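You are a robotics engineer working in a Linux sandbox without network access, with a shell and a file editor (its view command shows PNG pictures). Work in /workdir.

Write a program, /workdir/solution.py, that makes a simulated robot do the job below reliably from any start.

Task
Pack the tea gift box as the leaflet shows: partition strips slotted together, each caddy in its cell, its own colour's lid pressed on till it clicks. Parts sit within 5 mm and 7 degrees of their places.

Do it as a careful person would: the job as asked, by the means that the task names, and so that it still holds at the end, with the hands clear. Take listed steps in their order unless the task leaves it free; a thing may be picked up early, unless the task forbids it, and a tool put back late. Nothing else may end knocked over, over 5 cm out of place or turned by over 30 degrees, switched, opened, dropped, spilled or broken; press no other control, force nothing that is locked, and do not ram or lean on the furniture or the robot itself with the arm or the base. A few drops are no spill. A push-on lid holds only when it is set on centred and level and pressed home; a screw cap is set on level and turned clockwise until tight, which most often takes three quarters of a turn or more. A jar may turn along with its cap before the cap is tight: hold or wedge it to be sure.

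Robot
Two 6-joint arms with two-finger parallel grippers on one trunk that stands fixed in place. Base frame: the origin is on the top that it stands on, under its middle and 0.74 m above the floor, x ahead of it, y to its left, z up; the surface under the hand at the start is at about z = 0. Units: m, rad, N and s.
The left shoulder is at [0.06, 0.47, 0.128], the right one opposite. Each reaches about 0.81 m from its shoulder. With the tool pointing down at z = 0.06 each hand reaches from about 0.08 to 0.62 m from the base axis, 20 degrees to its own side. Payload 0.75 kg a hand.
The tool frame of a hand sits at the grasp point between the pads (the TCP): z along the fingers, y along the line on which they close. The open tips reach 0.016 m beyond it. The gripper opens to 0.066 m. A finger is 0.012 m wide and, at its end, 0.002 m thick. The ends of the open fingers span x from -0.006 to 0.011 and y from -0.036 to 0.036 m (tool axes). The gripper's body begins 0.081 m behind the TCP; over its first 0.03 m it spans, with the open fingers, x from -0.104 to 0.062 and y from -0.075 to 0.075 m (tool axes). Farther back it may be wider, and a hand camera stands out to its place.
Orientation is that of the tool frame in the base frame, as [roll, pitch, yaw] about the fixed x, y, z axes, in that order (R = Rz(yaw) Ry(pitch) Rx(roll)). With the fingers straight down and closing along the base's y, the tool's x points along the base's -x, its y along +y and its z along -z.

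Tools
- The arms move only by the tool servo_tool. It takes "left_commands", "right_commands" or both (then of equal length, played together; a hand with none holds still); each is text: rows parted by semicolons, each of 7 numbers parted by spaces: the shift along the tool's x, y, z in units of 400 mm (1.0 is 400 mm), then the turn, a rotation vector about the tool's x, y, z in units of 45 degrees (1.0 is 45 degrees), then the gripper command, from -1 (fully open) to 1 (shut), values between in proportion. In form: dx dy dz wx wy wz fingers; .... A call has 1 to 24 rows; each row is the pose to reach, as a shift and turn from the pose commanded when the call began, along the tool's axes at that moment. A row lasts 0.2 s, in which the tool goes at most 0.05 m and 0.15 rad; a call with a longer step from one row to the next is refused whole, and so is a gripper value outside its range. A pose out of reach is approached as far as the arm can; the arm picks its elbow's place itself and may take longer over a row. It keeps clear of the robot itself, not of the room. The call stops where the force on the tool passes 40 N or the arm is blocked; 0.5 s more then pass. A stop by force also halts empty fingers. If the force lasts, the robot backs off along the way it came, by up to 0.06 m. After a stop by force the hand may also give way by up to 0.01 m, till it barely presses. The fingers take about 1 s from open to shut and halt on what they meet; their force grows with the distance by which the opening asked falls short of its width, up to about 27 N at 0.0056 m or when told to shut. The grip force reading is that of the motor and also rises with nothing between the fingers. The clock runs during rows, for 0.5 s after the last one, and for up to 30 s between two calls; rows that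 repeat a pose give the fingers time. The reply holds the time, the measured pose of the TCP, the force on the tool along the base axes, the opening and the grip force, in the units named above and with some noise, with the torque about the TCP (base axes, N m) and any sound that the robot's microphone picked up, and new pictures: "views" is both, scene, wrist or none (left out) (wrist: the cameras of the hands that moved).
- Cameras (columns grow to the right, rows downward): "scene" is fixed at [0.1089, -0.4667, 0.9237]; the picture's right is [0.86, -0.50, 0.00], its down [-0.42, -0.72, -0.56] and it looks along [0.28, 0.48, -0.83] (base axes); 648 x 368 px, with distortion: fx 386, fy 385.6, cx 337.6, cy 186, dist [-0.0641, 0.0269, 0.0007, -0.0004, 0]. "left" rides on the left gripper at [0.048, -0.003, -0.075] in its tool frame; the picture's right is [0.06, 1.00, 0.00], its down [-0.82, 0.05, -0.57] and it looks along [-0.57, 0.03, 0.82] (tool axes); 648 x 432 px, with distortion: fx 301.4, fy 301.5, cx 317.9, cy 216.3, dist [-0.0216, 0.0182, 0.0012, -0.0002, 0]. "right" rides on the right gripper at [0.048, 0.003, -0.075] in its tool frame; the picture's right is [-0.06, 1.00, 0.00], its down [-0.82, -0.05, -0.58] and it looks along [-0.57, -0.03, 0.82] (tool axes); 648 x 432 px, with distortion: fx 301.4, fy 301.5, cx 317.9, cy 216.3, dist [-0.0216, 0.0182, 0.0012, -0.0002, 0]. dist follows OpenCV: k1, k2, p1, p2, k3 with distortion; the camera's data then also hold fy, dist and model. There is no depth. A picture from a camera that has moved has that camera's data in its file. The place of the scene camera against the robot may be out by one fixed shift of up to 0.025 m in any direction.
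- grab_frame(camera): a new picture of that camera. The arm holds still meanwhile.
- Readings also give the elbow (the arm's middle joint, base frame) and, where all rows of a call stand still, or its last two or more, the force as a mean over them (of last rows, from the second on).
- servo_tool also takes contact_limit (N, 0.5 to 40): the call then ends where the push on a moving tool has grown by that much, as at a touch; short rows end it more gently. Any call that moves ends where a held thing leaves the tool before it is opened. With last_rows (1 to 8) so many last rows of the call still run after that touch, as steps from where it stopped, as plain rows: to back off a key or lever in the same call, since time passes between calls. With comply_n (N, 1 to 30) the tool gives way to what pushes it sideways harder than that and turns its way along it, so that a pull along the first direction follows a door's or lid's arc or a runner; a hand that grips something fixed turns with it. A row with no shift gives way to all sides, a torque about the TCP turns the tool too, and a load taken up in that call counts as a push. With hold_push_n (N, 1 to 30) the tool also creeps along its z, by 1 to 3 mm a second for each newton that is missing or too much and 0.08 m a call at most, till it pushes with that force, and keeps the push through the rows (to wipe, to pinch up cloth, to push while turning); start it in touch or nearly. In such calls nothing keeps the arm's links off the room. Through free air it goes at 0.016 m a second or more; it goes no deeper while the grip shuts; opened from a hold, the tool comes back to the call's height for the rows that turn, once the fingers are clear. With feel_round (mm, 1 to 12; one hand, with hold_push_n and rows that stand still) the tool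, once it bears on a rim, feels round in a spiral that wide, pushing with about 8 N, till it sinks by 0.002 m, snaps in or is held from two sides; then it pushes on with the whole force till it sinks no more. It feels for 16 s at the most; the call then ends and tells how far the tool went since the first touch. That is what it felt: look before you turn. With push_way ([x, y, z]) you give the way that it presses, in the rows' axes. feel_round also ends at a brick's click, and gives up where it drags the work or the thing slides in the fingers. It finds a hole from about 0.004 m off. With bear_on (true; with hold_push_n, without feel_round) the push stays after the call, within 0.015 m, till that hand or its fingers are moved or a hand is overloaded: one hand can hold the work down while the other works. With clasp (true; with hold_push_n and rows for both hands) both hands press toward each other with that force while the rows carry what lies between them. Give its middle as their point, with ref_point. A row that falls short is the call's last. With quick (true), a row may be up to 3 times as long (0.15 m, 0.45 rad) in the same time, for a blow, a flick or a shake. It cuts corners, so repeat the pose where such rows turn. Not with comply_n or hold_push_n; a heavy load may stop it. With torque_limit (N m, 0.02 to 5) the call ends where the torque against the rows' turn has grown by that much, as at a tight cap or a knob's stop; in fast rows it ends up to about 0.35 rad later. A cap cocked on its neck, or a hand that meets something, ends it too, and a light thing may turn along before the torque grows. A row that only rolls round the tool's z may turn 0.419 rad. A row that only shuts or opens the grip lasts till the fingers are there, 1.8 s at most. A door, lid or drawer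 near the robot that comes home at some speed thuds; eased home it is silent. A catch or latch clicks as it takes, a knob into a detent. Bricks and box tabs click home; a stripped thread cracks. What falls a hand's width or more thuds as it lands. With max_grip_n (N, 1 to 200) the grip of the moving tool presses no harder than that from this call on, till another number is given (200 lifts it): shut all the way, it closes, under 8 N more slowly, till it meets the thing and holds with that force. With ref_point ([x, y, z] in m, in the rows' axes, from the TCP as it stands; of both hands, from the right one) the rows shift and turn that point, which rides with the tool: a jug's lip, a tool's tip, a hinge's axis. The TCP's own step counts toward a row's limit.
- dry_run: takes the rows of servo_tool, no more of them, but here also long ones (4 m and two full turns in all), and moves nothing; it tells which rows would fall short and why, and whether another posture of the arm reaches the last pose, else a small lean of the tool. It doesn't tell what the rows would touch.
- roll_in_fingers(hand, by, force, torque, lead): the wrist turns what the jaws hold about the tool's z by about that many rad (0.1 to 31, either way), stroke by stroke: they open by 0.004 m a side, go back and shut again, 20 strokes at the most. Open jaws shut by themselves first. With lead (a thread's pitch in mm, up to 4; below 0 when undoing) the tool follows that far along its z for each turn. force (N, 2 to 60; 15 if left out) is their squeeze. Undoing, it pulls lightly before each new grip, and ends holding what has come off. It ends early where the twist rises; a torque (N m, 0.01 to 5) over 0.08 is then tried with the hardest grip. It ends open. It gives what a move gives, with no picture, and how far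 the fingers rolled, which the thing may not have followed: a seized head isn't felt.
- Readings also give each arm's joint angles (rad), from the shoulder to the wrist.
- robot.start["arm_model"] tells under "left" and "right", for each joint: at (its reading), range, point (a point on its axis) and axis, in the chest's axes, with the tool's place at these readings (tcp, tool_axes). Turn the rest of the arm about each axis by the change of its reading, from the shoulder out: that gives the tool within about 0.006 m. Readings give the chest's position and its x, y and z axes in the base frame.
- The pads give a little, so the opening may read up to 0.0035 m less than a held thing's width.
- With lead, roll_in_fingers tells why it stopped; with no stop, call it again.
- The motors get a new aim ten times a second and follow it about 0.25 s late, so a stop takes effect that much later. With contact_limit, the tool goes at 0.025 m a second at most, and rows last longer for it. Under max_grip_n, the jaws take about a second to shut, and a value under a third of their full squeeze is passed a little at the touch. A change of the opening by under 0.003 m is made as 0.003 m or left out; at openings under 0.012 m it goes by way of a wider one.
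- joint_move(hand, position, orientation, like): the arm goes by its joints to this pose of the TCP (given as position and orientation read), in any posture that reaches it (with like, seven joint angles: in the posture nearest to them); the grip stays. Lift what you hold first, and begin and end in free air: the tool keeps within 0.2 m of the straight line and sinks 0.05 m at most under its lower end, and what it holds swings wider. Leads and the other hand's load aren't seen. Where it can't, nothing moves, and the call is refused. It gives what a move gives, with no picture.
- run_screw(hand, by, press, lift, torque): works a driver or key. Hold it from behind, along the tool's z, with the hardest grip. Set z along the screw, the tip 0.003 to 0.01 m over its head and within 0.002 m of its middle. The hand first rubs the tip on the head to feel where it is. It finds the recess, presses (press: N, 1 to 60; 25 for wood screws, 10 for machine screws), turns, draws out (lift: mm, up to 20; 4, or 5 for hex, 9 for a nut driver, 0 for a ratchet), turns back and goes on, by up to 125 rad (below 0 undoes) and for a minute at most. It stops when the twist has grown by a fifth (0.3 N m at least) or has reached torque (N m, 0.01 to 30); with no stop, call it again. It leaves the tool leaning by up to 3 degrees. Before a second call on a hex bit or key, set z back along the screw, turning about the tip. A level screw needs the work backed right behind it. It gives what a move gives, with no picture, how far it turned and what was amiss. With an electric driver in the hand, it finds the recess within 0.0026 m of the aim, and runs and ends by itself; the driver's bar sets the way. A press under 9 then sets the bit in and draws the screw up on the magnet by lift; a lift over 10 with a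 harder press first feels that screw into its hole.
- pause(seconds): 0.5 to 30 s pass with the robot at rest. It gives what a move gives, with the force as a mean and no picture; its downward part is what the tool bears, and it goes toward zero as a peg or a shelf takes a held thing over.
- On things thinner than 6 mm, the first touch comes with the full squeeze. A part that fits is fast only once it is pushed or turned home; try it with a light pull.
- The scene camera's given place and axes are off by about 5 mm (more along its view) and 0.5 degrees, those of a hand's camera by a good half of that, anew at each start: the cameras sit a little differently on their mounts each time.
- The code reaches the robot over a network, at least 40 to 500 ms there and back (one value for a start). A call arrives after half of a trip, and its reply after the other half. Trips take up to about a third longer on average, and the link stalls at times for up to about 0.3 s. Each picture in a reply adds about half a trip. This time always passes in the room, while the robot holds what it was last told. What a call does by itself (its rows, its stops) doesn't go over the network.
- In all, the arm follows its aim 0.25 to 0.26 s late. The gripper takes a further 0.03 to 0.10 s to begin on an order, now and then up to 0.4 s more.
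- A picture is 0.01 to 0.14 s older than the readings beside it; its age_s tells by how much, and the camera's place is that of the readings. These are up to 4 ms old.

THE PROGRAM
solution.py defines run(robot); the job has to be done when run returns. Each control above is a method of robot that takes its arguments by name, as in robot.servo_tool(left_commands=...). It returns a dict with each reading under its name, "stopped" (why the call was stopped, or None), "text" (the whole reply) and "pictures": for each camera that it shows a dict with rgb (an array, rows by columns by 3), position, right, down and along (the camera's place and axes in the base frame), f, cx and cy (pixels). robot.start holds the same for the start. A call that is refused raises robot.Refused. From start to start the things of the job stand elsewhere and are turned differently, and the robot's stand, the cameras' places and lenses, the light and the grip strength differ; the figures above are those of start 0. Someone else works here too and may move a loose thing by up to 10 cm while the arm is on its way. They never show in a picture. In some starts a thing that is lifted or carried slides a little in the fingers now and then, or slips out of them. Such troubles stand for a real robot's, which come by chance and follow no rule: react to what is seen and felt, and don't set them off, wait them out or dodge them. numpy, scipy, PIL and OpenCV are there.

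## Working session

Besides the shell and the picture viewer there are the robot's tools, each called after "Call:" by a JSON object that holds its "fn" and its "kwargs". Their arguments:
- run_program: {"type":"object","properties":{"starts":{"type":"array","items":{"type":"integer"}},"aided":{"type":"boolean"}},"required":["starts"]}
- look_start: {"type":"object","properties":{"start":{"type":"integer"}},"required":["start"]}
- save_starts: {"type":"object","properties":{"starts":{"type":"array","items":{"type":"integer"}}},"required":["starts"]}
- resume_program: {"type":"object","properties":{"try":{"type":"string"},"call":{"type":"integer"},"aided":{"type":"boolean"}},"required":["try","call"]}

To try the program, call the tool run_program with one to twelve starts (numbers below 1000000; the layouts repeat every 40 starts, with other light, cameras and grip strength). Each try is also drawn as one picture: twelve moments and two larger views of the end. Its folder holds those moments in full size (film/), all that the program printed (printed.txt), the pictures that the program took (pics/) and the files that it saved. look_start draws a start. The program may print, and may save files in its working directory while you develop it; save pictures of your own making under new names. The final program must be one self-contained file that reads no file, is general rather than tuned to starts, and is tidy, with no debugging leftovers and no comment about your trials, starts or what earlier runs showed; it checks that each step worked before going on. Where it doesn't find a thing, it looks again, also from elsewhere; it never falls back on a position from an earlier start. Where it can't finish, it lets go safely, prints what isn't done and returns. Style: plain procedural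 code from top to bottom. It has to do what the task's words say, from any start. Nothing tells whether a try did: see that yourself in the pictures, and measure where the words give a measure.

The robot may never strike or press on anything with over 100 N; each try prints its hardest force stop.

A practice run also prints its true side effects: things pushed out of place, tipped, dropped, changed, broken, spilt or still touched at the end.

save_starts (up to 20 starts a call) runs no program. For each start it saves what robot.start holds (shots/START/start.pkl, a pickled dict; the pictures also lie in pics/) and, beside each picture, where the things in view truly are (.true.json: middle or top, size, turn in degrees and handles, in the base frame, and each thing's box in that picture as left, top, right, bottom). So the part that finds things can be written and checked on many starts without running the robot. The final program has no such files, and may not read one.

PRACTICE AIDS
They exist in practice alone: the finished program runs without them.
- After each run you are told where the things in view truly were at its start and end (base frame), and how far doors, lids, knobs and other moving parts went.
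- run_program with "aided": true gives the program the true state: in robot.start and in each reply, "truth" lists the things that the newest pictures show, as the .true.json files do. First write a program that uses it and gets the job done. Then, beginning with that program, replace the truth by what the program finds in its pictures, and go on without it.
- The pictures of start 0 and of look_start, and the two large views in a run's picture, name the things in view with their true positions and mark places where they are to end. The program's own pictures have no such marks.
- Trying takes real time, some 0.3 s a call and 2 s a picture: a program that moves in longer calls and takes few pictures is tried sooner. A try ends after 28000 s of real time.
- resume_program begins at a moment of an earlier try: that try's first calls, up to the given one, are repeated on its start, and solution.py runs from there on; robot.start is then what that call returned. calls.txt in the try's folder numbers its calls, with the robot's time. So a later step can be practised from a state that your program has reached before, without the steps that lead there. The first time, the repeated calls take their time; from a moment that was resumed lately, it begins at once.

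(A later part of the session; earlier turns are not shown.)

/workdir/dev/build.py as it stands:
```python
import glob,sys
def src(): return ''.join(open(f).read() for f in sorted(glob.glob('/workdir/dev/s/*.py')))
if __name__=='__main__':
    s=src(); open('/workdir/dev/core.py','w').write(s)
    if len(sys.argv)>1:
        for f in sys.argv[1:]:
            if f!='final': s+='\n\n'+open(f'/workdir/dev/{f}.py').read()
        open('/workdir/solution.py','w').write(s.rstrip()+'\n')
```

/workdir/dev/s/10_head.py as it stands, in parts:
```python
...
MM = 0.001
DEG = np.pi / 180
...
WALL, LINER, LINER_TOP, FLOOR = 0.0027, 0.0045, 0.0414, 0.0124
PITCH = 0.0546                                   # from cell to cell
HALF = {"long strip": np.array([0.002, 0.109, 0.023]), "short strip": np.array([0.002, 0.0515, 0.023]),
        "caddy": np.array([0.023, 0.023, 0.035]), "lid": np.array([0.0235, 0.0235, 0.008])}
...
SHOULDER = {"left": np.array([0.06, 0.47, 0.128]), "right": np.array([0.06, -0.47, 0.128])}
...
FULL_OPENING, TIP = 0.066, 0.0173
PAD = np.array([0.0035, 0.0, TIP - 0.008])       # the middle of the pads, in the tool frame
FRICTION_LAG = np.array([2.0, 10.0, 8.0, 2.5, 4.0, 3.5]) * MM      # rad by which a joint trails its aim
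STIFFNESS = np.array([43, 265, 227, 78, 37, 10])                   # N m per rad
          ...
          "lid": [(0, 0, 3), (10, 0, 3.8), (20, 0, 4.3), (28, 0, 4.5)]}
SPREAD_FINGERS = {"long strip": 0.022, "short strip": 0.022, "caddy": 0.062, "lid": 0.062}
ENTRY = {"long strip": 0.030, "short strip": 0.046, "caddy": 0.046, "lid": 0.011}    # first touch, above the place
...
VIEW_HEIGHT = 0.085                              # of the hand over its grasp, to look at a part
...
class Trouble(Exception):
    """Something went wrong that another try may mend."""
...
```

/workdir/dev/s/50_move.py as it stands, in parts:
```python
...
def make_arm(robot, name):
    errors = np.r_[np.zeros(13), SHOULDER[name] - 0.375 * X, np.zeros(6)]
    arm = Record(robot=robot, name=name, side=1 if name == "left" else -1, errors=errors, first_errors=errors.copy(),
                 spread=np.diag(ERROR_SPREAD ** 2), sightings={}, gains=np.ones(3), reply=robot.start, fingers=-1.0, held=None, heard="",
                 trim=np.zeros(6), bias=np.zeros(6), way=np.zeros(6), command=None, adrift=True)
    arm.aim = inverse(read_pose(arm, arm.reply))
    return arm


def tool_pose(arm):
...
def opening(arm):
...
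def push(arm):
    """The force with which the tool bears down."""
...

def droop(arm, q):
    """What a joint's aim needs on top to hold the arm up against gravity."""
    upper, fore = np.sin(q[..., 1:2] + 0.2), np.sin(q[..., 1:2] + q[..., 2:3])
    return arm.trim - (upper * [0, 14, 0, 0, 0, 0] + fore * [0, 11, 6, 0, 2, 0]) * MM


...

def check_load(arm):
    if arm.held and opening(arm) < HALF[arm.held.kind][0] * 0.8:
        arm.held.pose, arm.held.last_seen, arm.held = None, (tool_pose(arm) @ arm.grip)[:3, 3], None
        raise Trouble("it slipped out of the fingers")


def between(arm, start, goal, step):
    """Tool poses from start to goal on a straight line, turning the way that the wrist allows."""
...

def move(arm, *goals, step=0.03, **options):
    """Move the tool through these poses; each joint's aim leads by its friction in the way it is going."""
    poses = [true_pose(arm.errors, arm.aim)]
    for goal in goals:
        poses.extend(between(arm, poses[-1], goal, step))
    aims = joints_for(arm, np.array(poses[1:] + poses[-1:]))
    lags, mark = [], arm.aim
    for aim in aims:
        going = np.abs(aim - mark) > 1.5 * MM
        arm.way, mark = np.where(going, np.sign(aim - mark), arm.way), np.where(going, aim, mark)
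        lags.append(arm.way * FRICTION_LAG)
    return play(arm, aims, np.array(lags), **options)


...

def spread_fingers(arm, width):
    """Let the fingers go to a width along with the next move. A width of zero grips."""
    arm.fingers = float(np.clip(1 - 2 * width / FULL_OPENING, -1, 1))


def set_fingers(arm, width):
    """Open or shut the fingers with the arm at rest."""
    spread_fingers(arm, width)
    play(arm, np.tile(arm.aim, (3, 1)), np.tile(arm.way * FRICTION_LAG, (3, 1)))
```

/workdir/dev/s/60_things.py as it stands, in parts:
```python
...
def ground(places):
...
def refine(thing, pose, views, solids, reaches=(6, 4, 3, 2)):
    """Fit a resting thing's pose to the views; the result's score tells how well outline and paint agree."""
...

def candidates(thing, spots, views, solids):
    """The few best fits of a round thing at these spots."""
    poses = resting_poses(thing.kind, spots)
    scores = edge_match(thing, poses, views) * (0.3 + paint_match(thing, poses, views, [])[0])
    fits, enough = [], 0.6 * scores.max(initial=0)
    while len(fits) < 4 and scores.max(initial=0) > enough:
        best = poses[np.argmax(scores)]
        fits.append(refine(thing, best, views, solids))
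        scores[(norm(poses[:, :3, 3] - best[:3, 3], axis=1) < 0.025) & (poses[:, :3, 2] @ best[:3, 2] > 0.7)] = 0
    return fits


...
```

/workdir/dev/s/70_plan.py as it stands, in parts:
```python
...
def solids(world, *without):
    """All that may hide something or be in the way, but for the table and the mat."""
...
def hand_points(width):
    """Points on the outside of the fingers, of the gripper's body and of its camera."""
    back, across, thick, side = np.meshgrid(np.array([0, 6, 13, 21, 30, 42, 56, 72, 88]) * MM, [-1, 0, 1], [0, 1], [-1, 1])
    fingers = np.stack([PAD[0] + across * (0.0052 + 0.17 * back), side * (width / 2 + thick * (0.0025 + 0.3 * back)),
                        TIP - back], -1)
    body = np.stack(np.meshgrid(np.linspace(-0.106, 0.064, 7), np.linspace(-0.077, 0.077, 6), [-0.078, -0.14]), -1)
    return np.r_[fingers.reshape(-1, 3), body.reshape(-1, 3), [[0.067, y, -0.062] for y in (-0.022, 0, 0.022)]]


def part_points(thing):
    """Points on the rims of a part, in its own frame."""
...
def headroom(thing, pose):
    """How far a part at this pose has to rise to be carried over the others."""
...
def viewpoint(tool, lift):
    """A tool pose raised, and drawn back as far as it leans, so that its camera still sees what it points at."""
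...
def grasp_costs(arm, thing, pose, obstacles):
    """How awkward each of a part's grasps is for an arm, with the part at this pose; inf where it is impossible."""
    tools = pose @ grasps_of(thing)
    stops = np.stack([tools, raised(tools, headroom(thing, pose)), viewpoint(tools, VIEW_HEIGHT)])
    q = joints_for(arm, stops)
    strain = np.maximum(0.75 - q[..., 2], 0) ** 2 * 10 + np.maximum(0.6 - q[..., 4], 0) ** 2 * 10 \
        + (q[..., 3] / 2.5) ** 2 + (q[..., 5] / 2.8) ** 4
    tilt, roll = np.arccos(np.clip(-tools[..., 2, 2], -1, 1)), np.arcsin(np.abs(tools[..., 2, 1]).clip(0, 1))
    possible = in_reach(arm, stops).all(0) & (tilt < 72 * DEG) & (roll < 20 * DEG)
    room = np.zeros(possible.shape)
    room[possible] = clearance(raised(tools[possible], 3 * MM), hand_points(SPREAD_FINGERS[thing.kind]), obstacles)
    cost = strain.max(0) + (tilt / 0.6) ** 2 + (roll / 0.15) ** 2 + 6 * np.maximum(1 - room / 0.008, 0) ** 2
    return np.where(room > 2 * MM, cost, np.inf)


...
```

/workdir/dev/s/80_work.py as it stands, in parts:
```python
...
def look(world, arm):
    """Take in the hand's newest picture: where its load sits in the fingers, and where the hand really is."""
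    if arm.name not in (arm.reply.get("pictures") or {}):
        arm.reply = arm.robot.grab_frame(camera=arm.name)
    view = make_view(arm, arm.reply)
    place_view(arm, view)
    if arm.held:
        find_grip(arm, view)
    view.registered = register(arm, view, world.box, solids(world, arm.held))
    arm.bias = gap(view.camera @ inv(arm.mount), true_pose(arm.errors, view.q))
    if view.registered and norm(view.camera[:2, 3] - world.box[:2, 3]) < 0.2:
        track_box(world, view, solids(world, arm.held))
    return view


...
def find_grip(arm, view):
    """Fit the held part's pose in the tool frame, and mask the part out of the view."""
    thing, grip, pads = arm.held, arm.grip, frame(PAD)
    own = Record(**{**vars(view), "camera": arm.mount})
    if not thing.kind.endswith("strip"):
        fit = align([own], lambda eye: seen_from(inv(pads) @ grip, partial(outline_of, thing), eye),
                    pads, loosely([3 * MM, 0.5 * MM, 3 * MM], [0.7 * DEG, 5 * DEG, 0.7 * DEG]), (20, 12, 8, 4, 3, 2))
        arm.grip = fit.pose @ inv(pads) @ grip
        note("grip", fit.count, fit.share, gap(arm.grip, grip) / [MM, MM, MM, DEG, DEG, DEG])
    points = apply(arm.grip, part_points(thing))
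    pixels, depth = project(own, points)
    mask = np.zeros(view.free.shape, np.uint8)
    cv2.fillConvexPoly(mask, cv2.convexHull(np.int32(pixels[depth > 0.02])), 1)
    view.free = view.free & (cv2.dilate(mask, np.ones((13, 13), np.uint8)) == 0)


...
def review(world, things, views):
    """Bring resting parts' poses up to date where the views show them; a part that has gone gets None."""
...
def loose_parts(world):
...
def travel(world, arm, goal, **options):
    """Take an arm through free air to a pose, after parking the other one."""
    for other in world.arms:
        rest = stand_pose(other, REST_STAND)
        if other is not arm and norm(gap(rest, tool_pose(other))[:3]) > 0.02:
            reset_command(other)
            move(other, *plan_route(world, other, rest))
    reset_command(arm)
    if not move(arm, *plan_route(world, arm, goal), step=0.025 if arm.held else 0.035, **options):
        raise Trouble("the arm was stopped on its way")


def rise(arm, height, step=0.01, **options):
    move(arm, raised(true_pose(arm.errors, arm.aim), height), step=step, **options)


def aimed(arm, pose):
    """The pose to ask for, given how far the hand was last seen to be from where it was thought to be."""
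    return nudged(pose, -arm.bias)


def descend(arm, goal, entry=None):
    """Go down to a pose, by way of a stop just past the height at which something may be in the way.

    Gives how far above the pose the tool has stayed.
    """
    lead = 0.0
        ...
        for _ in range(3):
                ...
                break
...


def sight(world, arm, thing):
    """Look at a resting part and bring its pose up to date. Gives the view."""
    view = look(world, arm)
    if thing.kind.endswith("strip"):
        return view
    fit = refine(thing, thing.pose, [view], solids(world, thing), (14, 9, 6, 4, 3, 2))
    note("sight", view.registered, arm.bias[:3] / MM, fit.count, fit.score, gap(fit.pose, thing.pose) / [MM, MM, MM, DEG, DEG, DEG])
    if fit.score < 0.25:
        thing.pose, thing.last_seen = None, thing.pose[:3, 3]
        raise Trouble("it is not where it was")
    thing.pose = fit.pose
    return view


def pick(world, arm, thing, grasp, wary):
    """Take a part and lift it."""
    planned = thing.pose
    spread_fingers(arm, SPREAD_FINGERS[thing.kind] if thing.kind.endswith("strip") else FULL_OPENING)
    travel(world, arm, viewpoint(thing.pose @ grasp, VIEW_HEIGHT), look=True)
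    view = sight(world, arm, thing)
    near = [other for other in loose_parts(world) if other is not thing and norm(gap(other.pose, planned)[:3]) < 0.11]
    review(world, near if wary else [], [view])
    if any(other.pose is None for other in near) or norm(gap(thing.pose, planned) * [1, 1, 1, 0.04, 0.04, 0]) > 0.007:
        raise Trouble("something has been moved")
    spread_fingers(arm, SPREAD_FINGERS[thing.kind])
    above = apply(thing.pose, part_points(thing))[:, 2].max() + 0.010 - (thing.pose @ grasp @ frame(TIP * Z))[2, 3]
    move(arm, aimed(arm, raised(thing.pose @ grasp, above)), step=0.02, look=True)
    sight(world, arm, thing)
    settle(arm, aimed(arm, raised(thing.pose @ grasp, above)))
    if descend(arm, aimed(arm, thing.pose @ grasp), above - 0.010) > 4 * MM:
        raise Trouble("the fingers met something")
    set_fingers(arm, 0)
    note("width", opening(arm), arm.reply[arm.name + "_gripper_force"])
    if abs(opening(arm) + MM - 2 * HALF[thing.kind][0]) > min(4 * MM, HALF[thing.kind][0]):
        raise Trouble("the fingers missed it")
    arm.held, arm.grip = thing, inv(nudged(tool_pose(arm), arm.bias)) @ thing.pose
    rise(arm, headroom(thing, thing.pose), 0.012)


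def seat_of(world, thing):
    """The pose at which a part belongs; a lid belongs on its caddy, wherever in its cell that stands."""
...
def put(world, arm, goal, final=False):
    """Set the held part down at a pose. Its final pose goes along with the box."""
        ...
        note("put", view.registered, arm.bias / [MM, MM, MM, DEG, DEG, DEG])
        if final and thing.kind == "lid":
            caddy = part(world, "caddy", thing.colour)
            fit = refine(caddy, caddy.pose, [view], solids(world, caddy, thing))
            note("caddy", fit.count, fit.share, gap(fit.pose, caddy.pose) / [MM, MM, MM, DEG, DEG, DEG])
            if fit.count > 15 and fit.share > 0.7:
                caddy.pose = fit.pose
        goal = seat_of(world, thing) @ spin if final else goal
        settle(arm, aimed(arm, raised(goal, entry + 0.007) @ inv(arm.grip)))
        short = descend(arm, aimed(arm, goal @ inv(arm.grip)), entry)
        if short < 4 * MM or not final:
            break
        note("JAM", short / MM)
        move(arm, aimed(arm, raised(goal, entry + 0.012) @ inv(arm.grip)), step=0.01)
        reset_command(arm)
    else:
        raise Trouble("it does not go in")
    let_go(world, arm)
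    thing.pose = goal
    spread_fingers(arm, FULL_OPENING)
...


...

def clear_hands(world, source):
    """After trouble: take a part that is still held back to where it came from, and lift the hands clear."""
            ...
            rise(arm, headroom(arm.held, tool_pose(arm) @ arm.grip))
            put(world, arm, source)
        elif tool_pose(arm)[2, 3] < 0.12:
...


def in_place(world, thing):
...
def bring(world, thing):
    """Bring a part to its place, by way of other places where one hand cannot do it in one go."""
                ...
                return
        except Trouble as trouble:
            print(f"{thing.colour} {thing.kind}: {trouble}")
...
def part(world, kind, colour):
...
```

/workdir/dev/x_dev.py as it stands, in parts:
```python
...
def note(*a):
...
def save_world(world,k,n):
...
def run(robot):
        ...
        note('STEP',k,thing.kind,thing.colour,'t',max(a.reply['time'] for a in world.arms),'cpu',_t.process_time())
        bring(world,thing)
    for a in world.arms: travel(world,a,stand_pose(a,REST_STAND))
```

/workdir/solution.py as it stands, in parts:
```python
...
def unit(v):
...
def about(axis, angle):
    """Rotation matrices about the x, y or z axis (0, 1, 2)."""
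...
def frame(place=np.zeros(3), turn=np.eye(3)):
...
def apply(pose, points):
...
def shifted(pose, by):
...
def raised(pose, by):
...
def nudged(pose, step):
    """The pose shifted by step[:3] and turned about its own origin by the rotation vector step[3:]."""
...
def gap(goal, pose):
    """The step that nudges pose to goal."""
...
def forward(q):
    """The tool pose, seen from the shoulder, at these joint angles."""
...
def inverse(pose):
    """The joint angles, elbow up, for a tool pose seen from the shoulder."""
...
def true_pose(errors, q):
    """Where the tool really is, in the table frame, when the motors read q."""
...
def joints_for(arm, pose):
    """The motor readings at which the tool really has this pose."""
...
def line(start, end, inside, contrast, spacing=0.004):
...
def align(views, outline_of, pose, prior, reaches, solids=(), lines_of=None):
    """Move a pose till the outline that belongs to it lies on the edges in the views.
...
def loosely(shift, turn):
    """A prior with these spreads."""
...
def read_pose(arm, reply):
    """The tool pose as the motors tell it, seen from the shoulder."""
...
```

View /workdir/tmp/a.png

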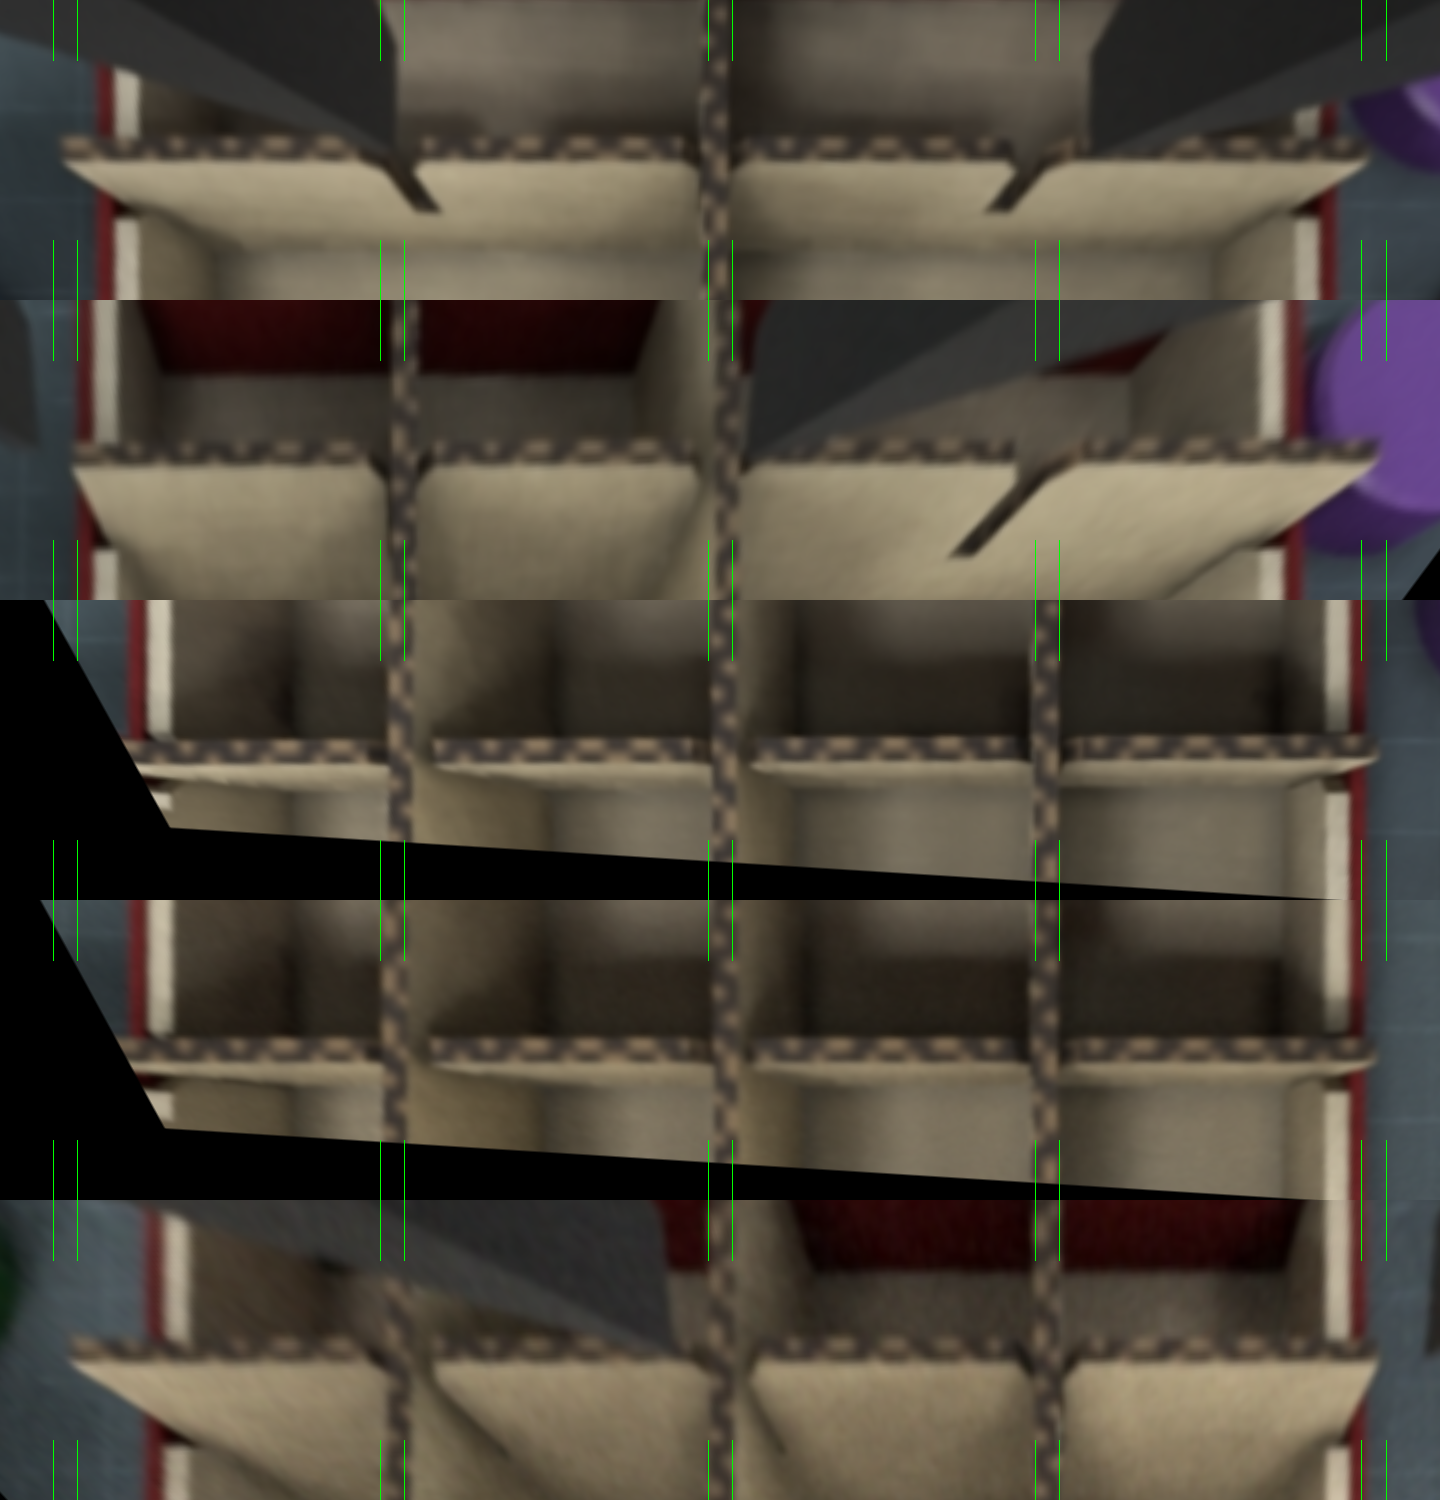

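```bash
cd /workdir/dev; cp -r s s_v17; python - <<'E'
import re
def sub(f,a,b,n=1):
    s=open(f).read(); assert a in s,(f,a); open(f,'w').write(s.replace(a,b,n))
def cut(f,start,end,new):
    s=open(f).read(); i=s.index(start); j=s.index(end,i) if end else len(s); open(f,'w').write(s[:i]+new+s[j:])
H,M,T,P,W=['s/'+x for x in('10_head.py','50_move.py','60_things.py','70_plan.py','80_work.py')]
sub(H,'PITCH = 0.0546 ','PITCH = 0.054  ')
sub(H,'FRICTION_LAG = np.array([2.0, 10.0, 8.0, 2.5, 4.0, 3.5]) * MM ','FRICTION_LAG = np.array([1.4, 8.3, 6.5, 3.0, 3.5, 3.0]) * MM  ')
sub(H,'"caddy": 0.062, "lid": 0.062}','"caddy": 0.058, "lid": 0.058}')
sub(M,'''                 trim=np.zeros(6), bias''','''                 bias''')
cut(M,'def droop','def check_load','''def droop(q):
    """What a joint's aim needs on top to hold the arm up against gravity."""
    upper, fore = np.sin(q[..., 1:2] + 0.2), np.sin(q[..., 1:2] + q[..., 2:3])
    return -(upper * [0, 15, 0, 0, 0, 0] + fore * [0, 11, 8.5, 0, 0, 0]) * MM


def friction(q):
    """By how much each joint trails its aim; the shoulder's share grows with its load."""
    return FRICTION_LAG + np.sin(q[..., 1:2] + 0.2) * [0, 7 * MM, 0, 0, 0, 0]


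def take(arm, reply):
    arm.reply = reply
    arm.heard += str(reply.get("heard", ""))


def reset_command(arm):
    """Rows count from the commanded pose, which a stop leaves inexact: command it outright, in free air."""
    if arm.adrift:
        pose = forward(arm.aim + droop(arm.aim))
        take(arm, arm.robot.joint_move(hand=arm.name, position=(pose[:3, 3] + SHOULDER[arm.name]).tolist(),
                                       orientation=Rotation.from_matrix(pose[:3, :3]).as_euler("xyz").tolist()))
        arm.command, arm.adrift = pose, False


def play(arm, aims, leads, look=False):
    """Send the joints through these angles, each with its lead on top. Gives False where the arm was stopped."""
    poses = forward(aims + leads + droop(aims))
    for first in range(0, len(poses), 24):
        batch = poses[first:first + 24]
        steps = (gap(batch, arm.command).reshape(-1, 2, 3) @ arm.command[:3, :3]) / [[0.4], [45 * DEG]]
        rows = ";".join(" ".join(f"{value:.6f}" for value in [*step.ravel(), arm.fingers]) for step in steps)
        views = "wrist" if look and first + 24 >= len(poses) else "none"
        take(arm, arm.robot.servo_tool(**{arm.name + "_commands": rows}, views=views))
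        if arm.reply["stopped"] or any("out of reach" in key for key in arm.reply):
            arm.command = read_pose(arm, arm.reply)
            arm.aim, arm.way, arm.adrift = inverse(arm.command), np.zeros(6), True
            note("STOP", arm.reply["stopped"], [key for key in arm.reply if "reach" in key])
            check_load(arm)
            return False
        arm.command, arm.aim = batch[-1], aims[first + len(batch) - 1]
        check_load(arm)
    return True


''')
cut(M,'def move(','def spread_fingers','''def move(arm, *goals, step=0.03, look=False):
    """Move the tool through these poses; each joint's aim leads by its friction in the way it is going."""
    poses = [true_pose(arm.errors, arm.aim)]
    for goal in goals:
        poses.extend(between(arm, poses[-1], goal, step))
    aims = joints_for(arm, np.array(poses[1:] + poses[-1:]))
    ways, mark = [], arm.aim
    for aim in aims:
        going = np.abs(aim - mark) > 1.5 * MM
        arm.way, mark = np.where(going, np.sign(aim - mark), arm.way), np.where(going, aim, mark)
        ways.append(arm.way)
    return play(arm, aims, ways * friction(aims), look)


def rise(arm, height, step=0.01):
    move(arm, raised(true_pose(arm.errors, arm.aim), height), step=step)


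def descend(arm, goal, entry):
    """Lower the tool to a pose in steps, each of which corrects the command by what the last one missed.

    Just over the height at which something may be in the way, the tool lingers till it is well in line.
    Gives how far above the pose it has stayed.
    """
    offset, limits = np.zeros(6), np.array([4 * MM, 4 * MM, 9 * MM, DEG, DEG, DEG])

    def step_to(height):
        free = move(arm, nudged(raised(goal, height), offset), step=0.006)
        miss = gap(raised(goal, height), tool_pose(arm))
        offset[:] = np.clip(offset + np.clip(0.7 * miss, -limits / 3, limits / 3), -limits, limits)
        return miss, free and push(arm) < 11

    for count, height in enumerate(entry + np.linspace(0.009, 0.004, 8)):
        miss, _ = step_to(height)
        if count and norm(miss[:2]) < 0.7 * MM and abs(miss[2]) < 2.5 * MM:
            break
    note("hover", count, miss / [MM, MM, MM, DEG, DEG, DEG], offset / [MM, MM, MM, DEG, DEG, DEG])
    for height in np.linspace(max(entry - 0.005, 0), 0, int(entry / 0.016) + 2)[entry < 0.012:]:
        for _ in range(4):
            miss, free = step_to(height)
            if miss[2] > (-2.5 if height else -1.2) * MM or not free:
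                break
        if miss[2] < -3 * MM:
            break
    note("down", gap(goal, tool_pose(arm)) / [MM, MM, MM, DEG, DEG, DEG], push(arm), offset[:3] / MM)
    return height - miss[2]


''')
sub(M,'np.tile(arm.way * FRICTION_LAG, (3, 1)))','arm.way * friction(arm.aim))')
# fingers
cut(P,'    back, across, thick, side','    body =','''    back, across, outer, side = np.meshgrid(np.array([0, 6, 13, 21, 30, 40, 51, 63, 80]) * MM, [-1, 0, 1], [0, 1], [-1, 1])
    taper = np.minimum(back, 0.063)
    fingers = np.stack([PAD[0] + across * (0.0052 + (0.17 + 0.17 * outer) * taper),
                        side * (width / 2 + outer * (0.0025 + 0.42 * taper)), TIP - back], -1)
''')
sub(P,'6 * np.maximum(1 - room / 0.008, 0) ** 2','12 * np.maximum(1 - room / 0.008, 0) ** 2')
# lying direction
sub(T,'''def candidates(''','''def refine_either_way(thing, pose, views, solids, reaches=(6, 4, 3, 2)):
    """As refine, but a lying caddy is also tried with its neck at the other end."""
    poses = [pose] + [pose @ frame(turn=about(0, np.pi))] * bool(abs(pose[2, 2]) < 0.5)
    return max((refine(thing, pose, views, solids, reaches) for pose in poses), key=lambda fit: fit.score)


def candidates(''')
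sub(T,'fits.append(refine(thing, best, views, solids))','fits.append(refine_either_way(thing, best, views, solids))')
sub(T,'(poses[:, :3, 2] @ best[:3, 2] > 0.7)] = 0','(np.abs(poses[:, :3, 2] @ best[:3, 2]) > 0.7)] = 0')
sub(W,'arm.reply = arm.robot.grab_frame(camera=arm.name)','take(arm, arm.robot.grab_frame(camera=arm.name))')
cut(W,'    if not thing.kind.endswith("strip"):\n        fit = align([own]','    points = apply(arm.grip','''    if not thing.kind.endswith("strip"):
        steady, slid = (align([own], partial(seen_from, inv(pads) @ grip, partial(outline_of, thing)), pads,
                              loosely([shift, 0.3 * MM, shift], [0.4 * DEG, turn, 0.4 * DEG]), reaches)
                        for shift, turn, reaches in ((0.5 * MM, 0.6 * DEG, (6, 4, 3, 2)), (3 * MM, 5 * DEG, (24, 16, 11, 7, 4, 3, 2))))
        arm.grip = (slid if slid.share > steady.share + 0.12 else steady).pose @ inv(pads) @ grip
        note("grip", steady.count, steady.share, slid.share, gap(arm.grip, grip) / [MM, MM, MM, DEG, DEG, DEG], gap(slid.pose, pads) / [MM, MM, MM, DEG, DEG, DEG])
''')
cut(W,'def rise(','def aimed','')
cut(W,'def descend(','def sight(','')
cut(W,'def sight(','def clear_hands','''def sight(world, arm, thing):
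    """Look at a resting part and bring its pose up to date. Gives the view."""
    view = look(world, arm)
    if thing.kind.endswith("strip"):
        return view
    fit = refine_either_way(thing, thing.pose, [view], solids(world, thing), (14, 9, 6, 4, 3, 2))
    note("sight", view.registered, arm.bias[:3] / MM, fit.count, fit.share, fit.score, gap(fit.pose, thing.pose) / [MM, MM, MM, DEG, DEG, DEG])
    if fit.score < 0.2 and (fit.share < 0.55 or fit.count < 25):
        thing.pose, thing.last_seen = None, thing.pose[:3, 3]
        raise Trouble("it is not where it was")
    thing.pose = fit.pose
    return view


def centred(thing, grip):
    """A part's pose in the tool frame once the pads have drawn it to their middle and squared it up."""
    axis = grip[:3, 0 if thing.kind.endswith("strip") else 2]
    wanted = Y * np.sign(axis[1]) if thing.kind.endswith("strip") else unit(axis * [1, 0, 1])
    return nudged(grip, np.r_[-grip[1, 3] * Y, np.cross(axis, wanted)])


def pick(world, arm, thing, grasp, wary):
    """Take a part and lift it."""
    planned = thing.pose
    spread_fingers(arm, SPREAD_FINGERS[thing.kind] if thing.kind.endswith("strip") else FULL_OPENING)
    travel(world, arm, viewpoint(thing.pose @ grasp, VIEW_HEIGHT), look=True)
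    view = sight(world, arm, thing)
    near = [other for other in loose_parts(world) if other is not thing and norm(gap(other.pose, planned)[:3]) < 0.11]
    review(world, near if wary else [], [view])
    if any(other.pose is None for other in near) or norm(gap(thing.pose, planned) * [1, 1, 1, 0.04, 0.04, 0]) > 0.007:
        raise Trouble("something has been moved")
    spread_fingers(arm, SPREAD_FINGERS[thing.kind])
    entry = apply(thing.pose, part_points(thing))[:, 2].max() - (thing.pose @ grasp @ frame(TIP * Z))[2, 3]
    move(arm, aimed(arm, raised(thing.pose @ grasp, entry + 0.014)), step=0.02, look=True)
    sight(world, arm, thing)
    if descend(arm, aimed(arm, thing.pose @ grasp), entry) > 4 * MM:
        raise Trouble("the fingers met something")
    set_fingers(arm, 0)
    note("width", opening(arm), arm.reply[arm.name + "_gripper_force"])
    if abs(opening(arm) + MM - 2 * HALF[thing.kind][0]) > min(4 * MM, HALF[thing.kind][0]):
        raise Trouble("the fingers missed it")
    arm.held, arm.grip = thing, centred(thing, inv(nudged(tool_pose(arm), arm.bias)) @ thing.pose)
    note("GRIP", arm.name, thing.kind, thing.colour, list(np.round(arm.grip.ravel(), 5).tolist()))
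    rise(arm, headroom(thing, thing.pose), 0.012)


def seat_of(world, thing):
    """The pose at which a part belongs; a lid belongs on its caddy, wherever in its cell that stands."""
    seat = world.box @ thing.place
    if thing.kind == "lid":
        seat[:2, 3] = part(world, "caddy", thing.colour).pose[:2, 3]
    return seat


def set_down(world, arm, goal):
    """Set the held part down on the table."""
    travel(world, arm, raised(goal @ inv(arm.grip), headroom(arm.held, goal)))
    entry = 0.012 if arm.held.kind.endswith("strip") else 0.0
    move(arm, aimed(arm, raised(goal, entry + 0.014) @ inv(arm.grip)), step=0.015, look=True)
    look(world, arm)
    descend(arm, aimed(arm, goal @ inv(arm.grip)), entry)
    let_go(arm)


def insert(world, arm, goal):
    """Put the held part into its seat, turned as at this goal, and look how it sits."""
    thing, entry = arm.held, ENTRY[arm.held.kind]
    spin, arm.heard = frame(turn=(inv(seat_of(world, thing)) @ goal)[:3, :3]), ""
    travel(world, arm, raised(goal @ inv(arm.grip), headroom(thing, goal)))
    for aside in np.array([[0, 0, 0], [0, 0, 0], [1, 1, 0], [-1, -1, 0], [1, -1, 0], [-1, 1, 0]]) * MM:
        move(arm, aimed(arm, raised(goal, entry + 0.014) @ inv(arm.grip)), step=0.015, look=True)
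        view = look(world, arm)
        note("put", view.registered, arm.bias / [MM, MM, MM, DEG, DEG, DEG])
        goal = seat_of(world, thing) @ spin
        short = descend(arm, aimed(arm, shifted(goal, aside) @ inv(arm.grip)), entry)
        if short < max(entry / 4, 4 * MM) or "snap" in arm.heard:
            break
        note("JAM", short / MM)
        rise(arm, entry + 0.020 - short)
        reset_command(arm)
    else:
        raise Trouble("it does not go in")
    let_go(arm)
    thing.pose = goal
    spread_fingers(arm, FULL_OPENING)
    move(arm, viewpoint(goal @ inv(arm.grip), VIEW_HEIGHT), step=0.02, look=True)
    sight(world, arm, thing)


def press(world, arm, lid):
    """Bear down on a lid with the fingertips, ever harder till it clicks."""
    turn = tool_pose(arm)[:3, :3]
    touch = aimed(arm, frame(lid.pose[:3, 3] + HALF["lid"][2] * Z - turn @ [0.006, 0, TIP], turn))
    spread_fingers(arm, 0.014)
    move(arm, raised(touch, 0.016), step=0.02)
    descend(arm, touch, 0.0)
    lever = gap(forward(arm.aim + 1e-5 * np.eye(6)), forward(arm.aim))[:, 2] / 1e-5
    for load in range(8, 52, 4):
        leads = -np.array([[load - 2], [load]]) * lever / STIFFNESS + arm.way * friction(arm.aim)
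        free = play(arm, np.tile(arm.aim, (2, 1)), leads)
        slid = gap(touch, tool_pose(arm))
        note("press", load, push(arm), slid / [MM, MM, MM, DEG, DEG, DEG], arm.heard)
        if not free or "snap" in arm.heard or push(arm) > 33 or norm(slid[:3]) > 0.008:
            break
        arm.aim = joints_for(arm, shifted(true_pose(arm.errors, arm.aim), slid[:3] * [0.5, 0.5, 0]))
    if free:
        play(arm, np.tile(arm.aim, (4, 1)), -np.linspace(load, 0, 5)[1:, None] * lever / STIFFNESS)
    rise(arm, 0.025)
    spread_fingers(arm, FULL_OPENING)
    reset_command(arm)
    move(arm, viewpoint(touch, VIEW_HEIGHT - 0.012), step=0.02, look=True)
    sight(world, arm, lid)


def let_go(arm):
    """Open the fingers a little and draw them up."""
    thing, arm.held = arm.held, None
    thing.pose = settled(thing, nudged(tool_pose(arm), arm.bias) @ arm.grip)
    set_fingers(arm, 2 * HALF[thing.kind][0] + 0.011)
    rise(arm, 0.03, 0.008)
    reset_command(arm)


def settled(thing, pose):
    """The pose at which a part comes to rest when it is let go near the ground."""
    axis = unit(pose[:3, 2] * ([0, 0, 1] if abs(pose[2, 2]) > 0.5 else [1, 1, 0]))
    pose = nudged(pose, np.r_[0, 0, 0, np.cross(pose[:3, 2], axis)])
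    return raised(pose, ground(pose[:3, 3]) - apply(pose, part_points(thing))[:, 2].min())


''')
sub(W,'put(world, arm, source)','set_down(world, arm, source)')
cut(W,'            pick(world, arm, thing, grasp, wary','        except Trouble','''            if final and thing.kind == "lid":
                spread_fingers(arm, FULL_OPENING)
                travel(world, arm, viewpoint(stop @ grasp, VIEW_HEIGHT), look=True)
                sight(world, arm, part(world, "caddy", thing.colour))
            pick(world, arm, thing, grasp, wary=troubles == 0)
            if not final:
                set_down(world, arm, stop)
                continue
            insert(world, arm, stop)
            if not in_place(world, thing):
                raise Trouble("it does not sit right")
            if thing.kind == "lid" and "snap" not in arm.heard:
                press(world, arm, thing)
                if "snap" not in arm.heard:
                    raise Trouble("it does not click")
            thing.done = True
            return
''')
E
grep -n "options\|FRICTION_LAG\|settle(" s/*.py; sed -i 's/def travel(world, arm, goal, \*\*options)/def travel(world, arm, goal, look=False)/; s/else 0.035, \*\*options)/else 0.035, look=look)/' s/80_work.py; python - <<'E'
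s=open('/workdir/dev/x_dev.py').read()
s=s.replace("        bring(world,thing)\n","        bring(world,thing)\n    save_world(world,20,robot.n); note('DONE','t',max(a.reply['time'] for a in world.arms),'cpu',_t.process_time())\n")
open('/workdir/dev/x_dev.py','w').write(s)
E
python build.py x_dev; python -c "import ast;ast.parse(open('/workdir/solution.py').read())"
```

```text
s/10_head.py:44:FRICTION_LAG = np.array([1.4, 8.3, 6.5, 3.0, 3.5, 3.0]) * MM       # rad by which a joint trails its aim
s/50_move.py:33:    return FRICTION_LAG + np.sin(q[..., 1:2] + 0.2) * [0, 7 * MM, 0, 0, 0, 0]
s/80_work.py:128:def travel(world, arm, goal, **options):
s/80_work.py:136:    if not move(arm, *plan_route(world, arm, goal), step=0.025 if arm.held else 0.035, **options):
```

```bash
cd /workdir/dev; sed -i 's/\[entry < 0.012:\]/[int(entry < 0.008):]/' s/50_move.py; python build.py x_dev; cat > st.py <<'E'
import sys,glob,re
for d in sorted(glob.glob(f'/workdir/runs/{sys.argv[1]}_start*'),key=lambda d:int(d.split('start')[-1])):
    try: T=open(d+'/log.txt').read().split('\n')
    except Exception: continue
    ev=[];cur=''
    for l in T:
        m=re.match(r'\[(\d+)\] (\w+) ?(.*)',l)
        if not m: continue
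        k,w,rest=m.groups()
        if w=='STEP': p=rest.split(); cur=p[0]+':'+(p[1][0]+p[2][:3])
        elif w=='TROUBLE': ev.append(f'{cur}@{k} {rest[:28]}')
        elif w=='JAM': ev.append(f'{cur}@{k} J{float(rest):.0f}')
        elif w=='STOP': ev.append(f'{cur}@{k} STOP'+(' left' if 'left the' in rest else ' force' if 'force' in rest else rest[:50]))
        elif w in('moved','gone','SLID','FIX'): ev.append(f'{cur}@{k} {w} {rest[:14]}')
        elif w=='DONE': ev.append(f'DONE {k} {rest}')
    print(d.split('/')[-1],'|',' | '.join(ev), '' if ev and ev[-1].startswith('DONE') else '| LAST '+cur)
E
```

```text
(no output)
```

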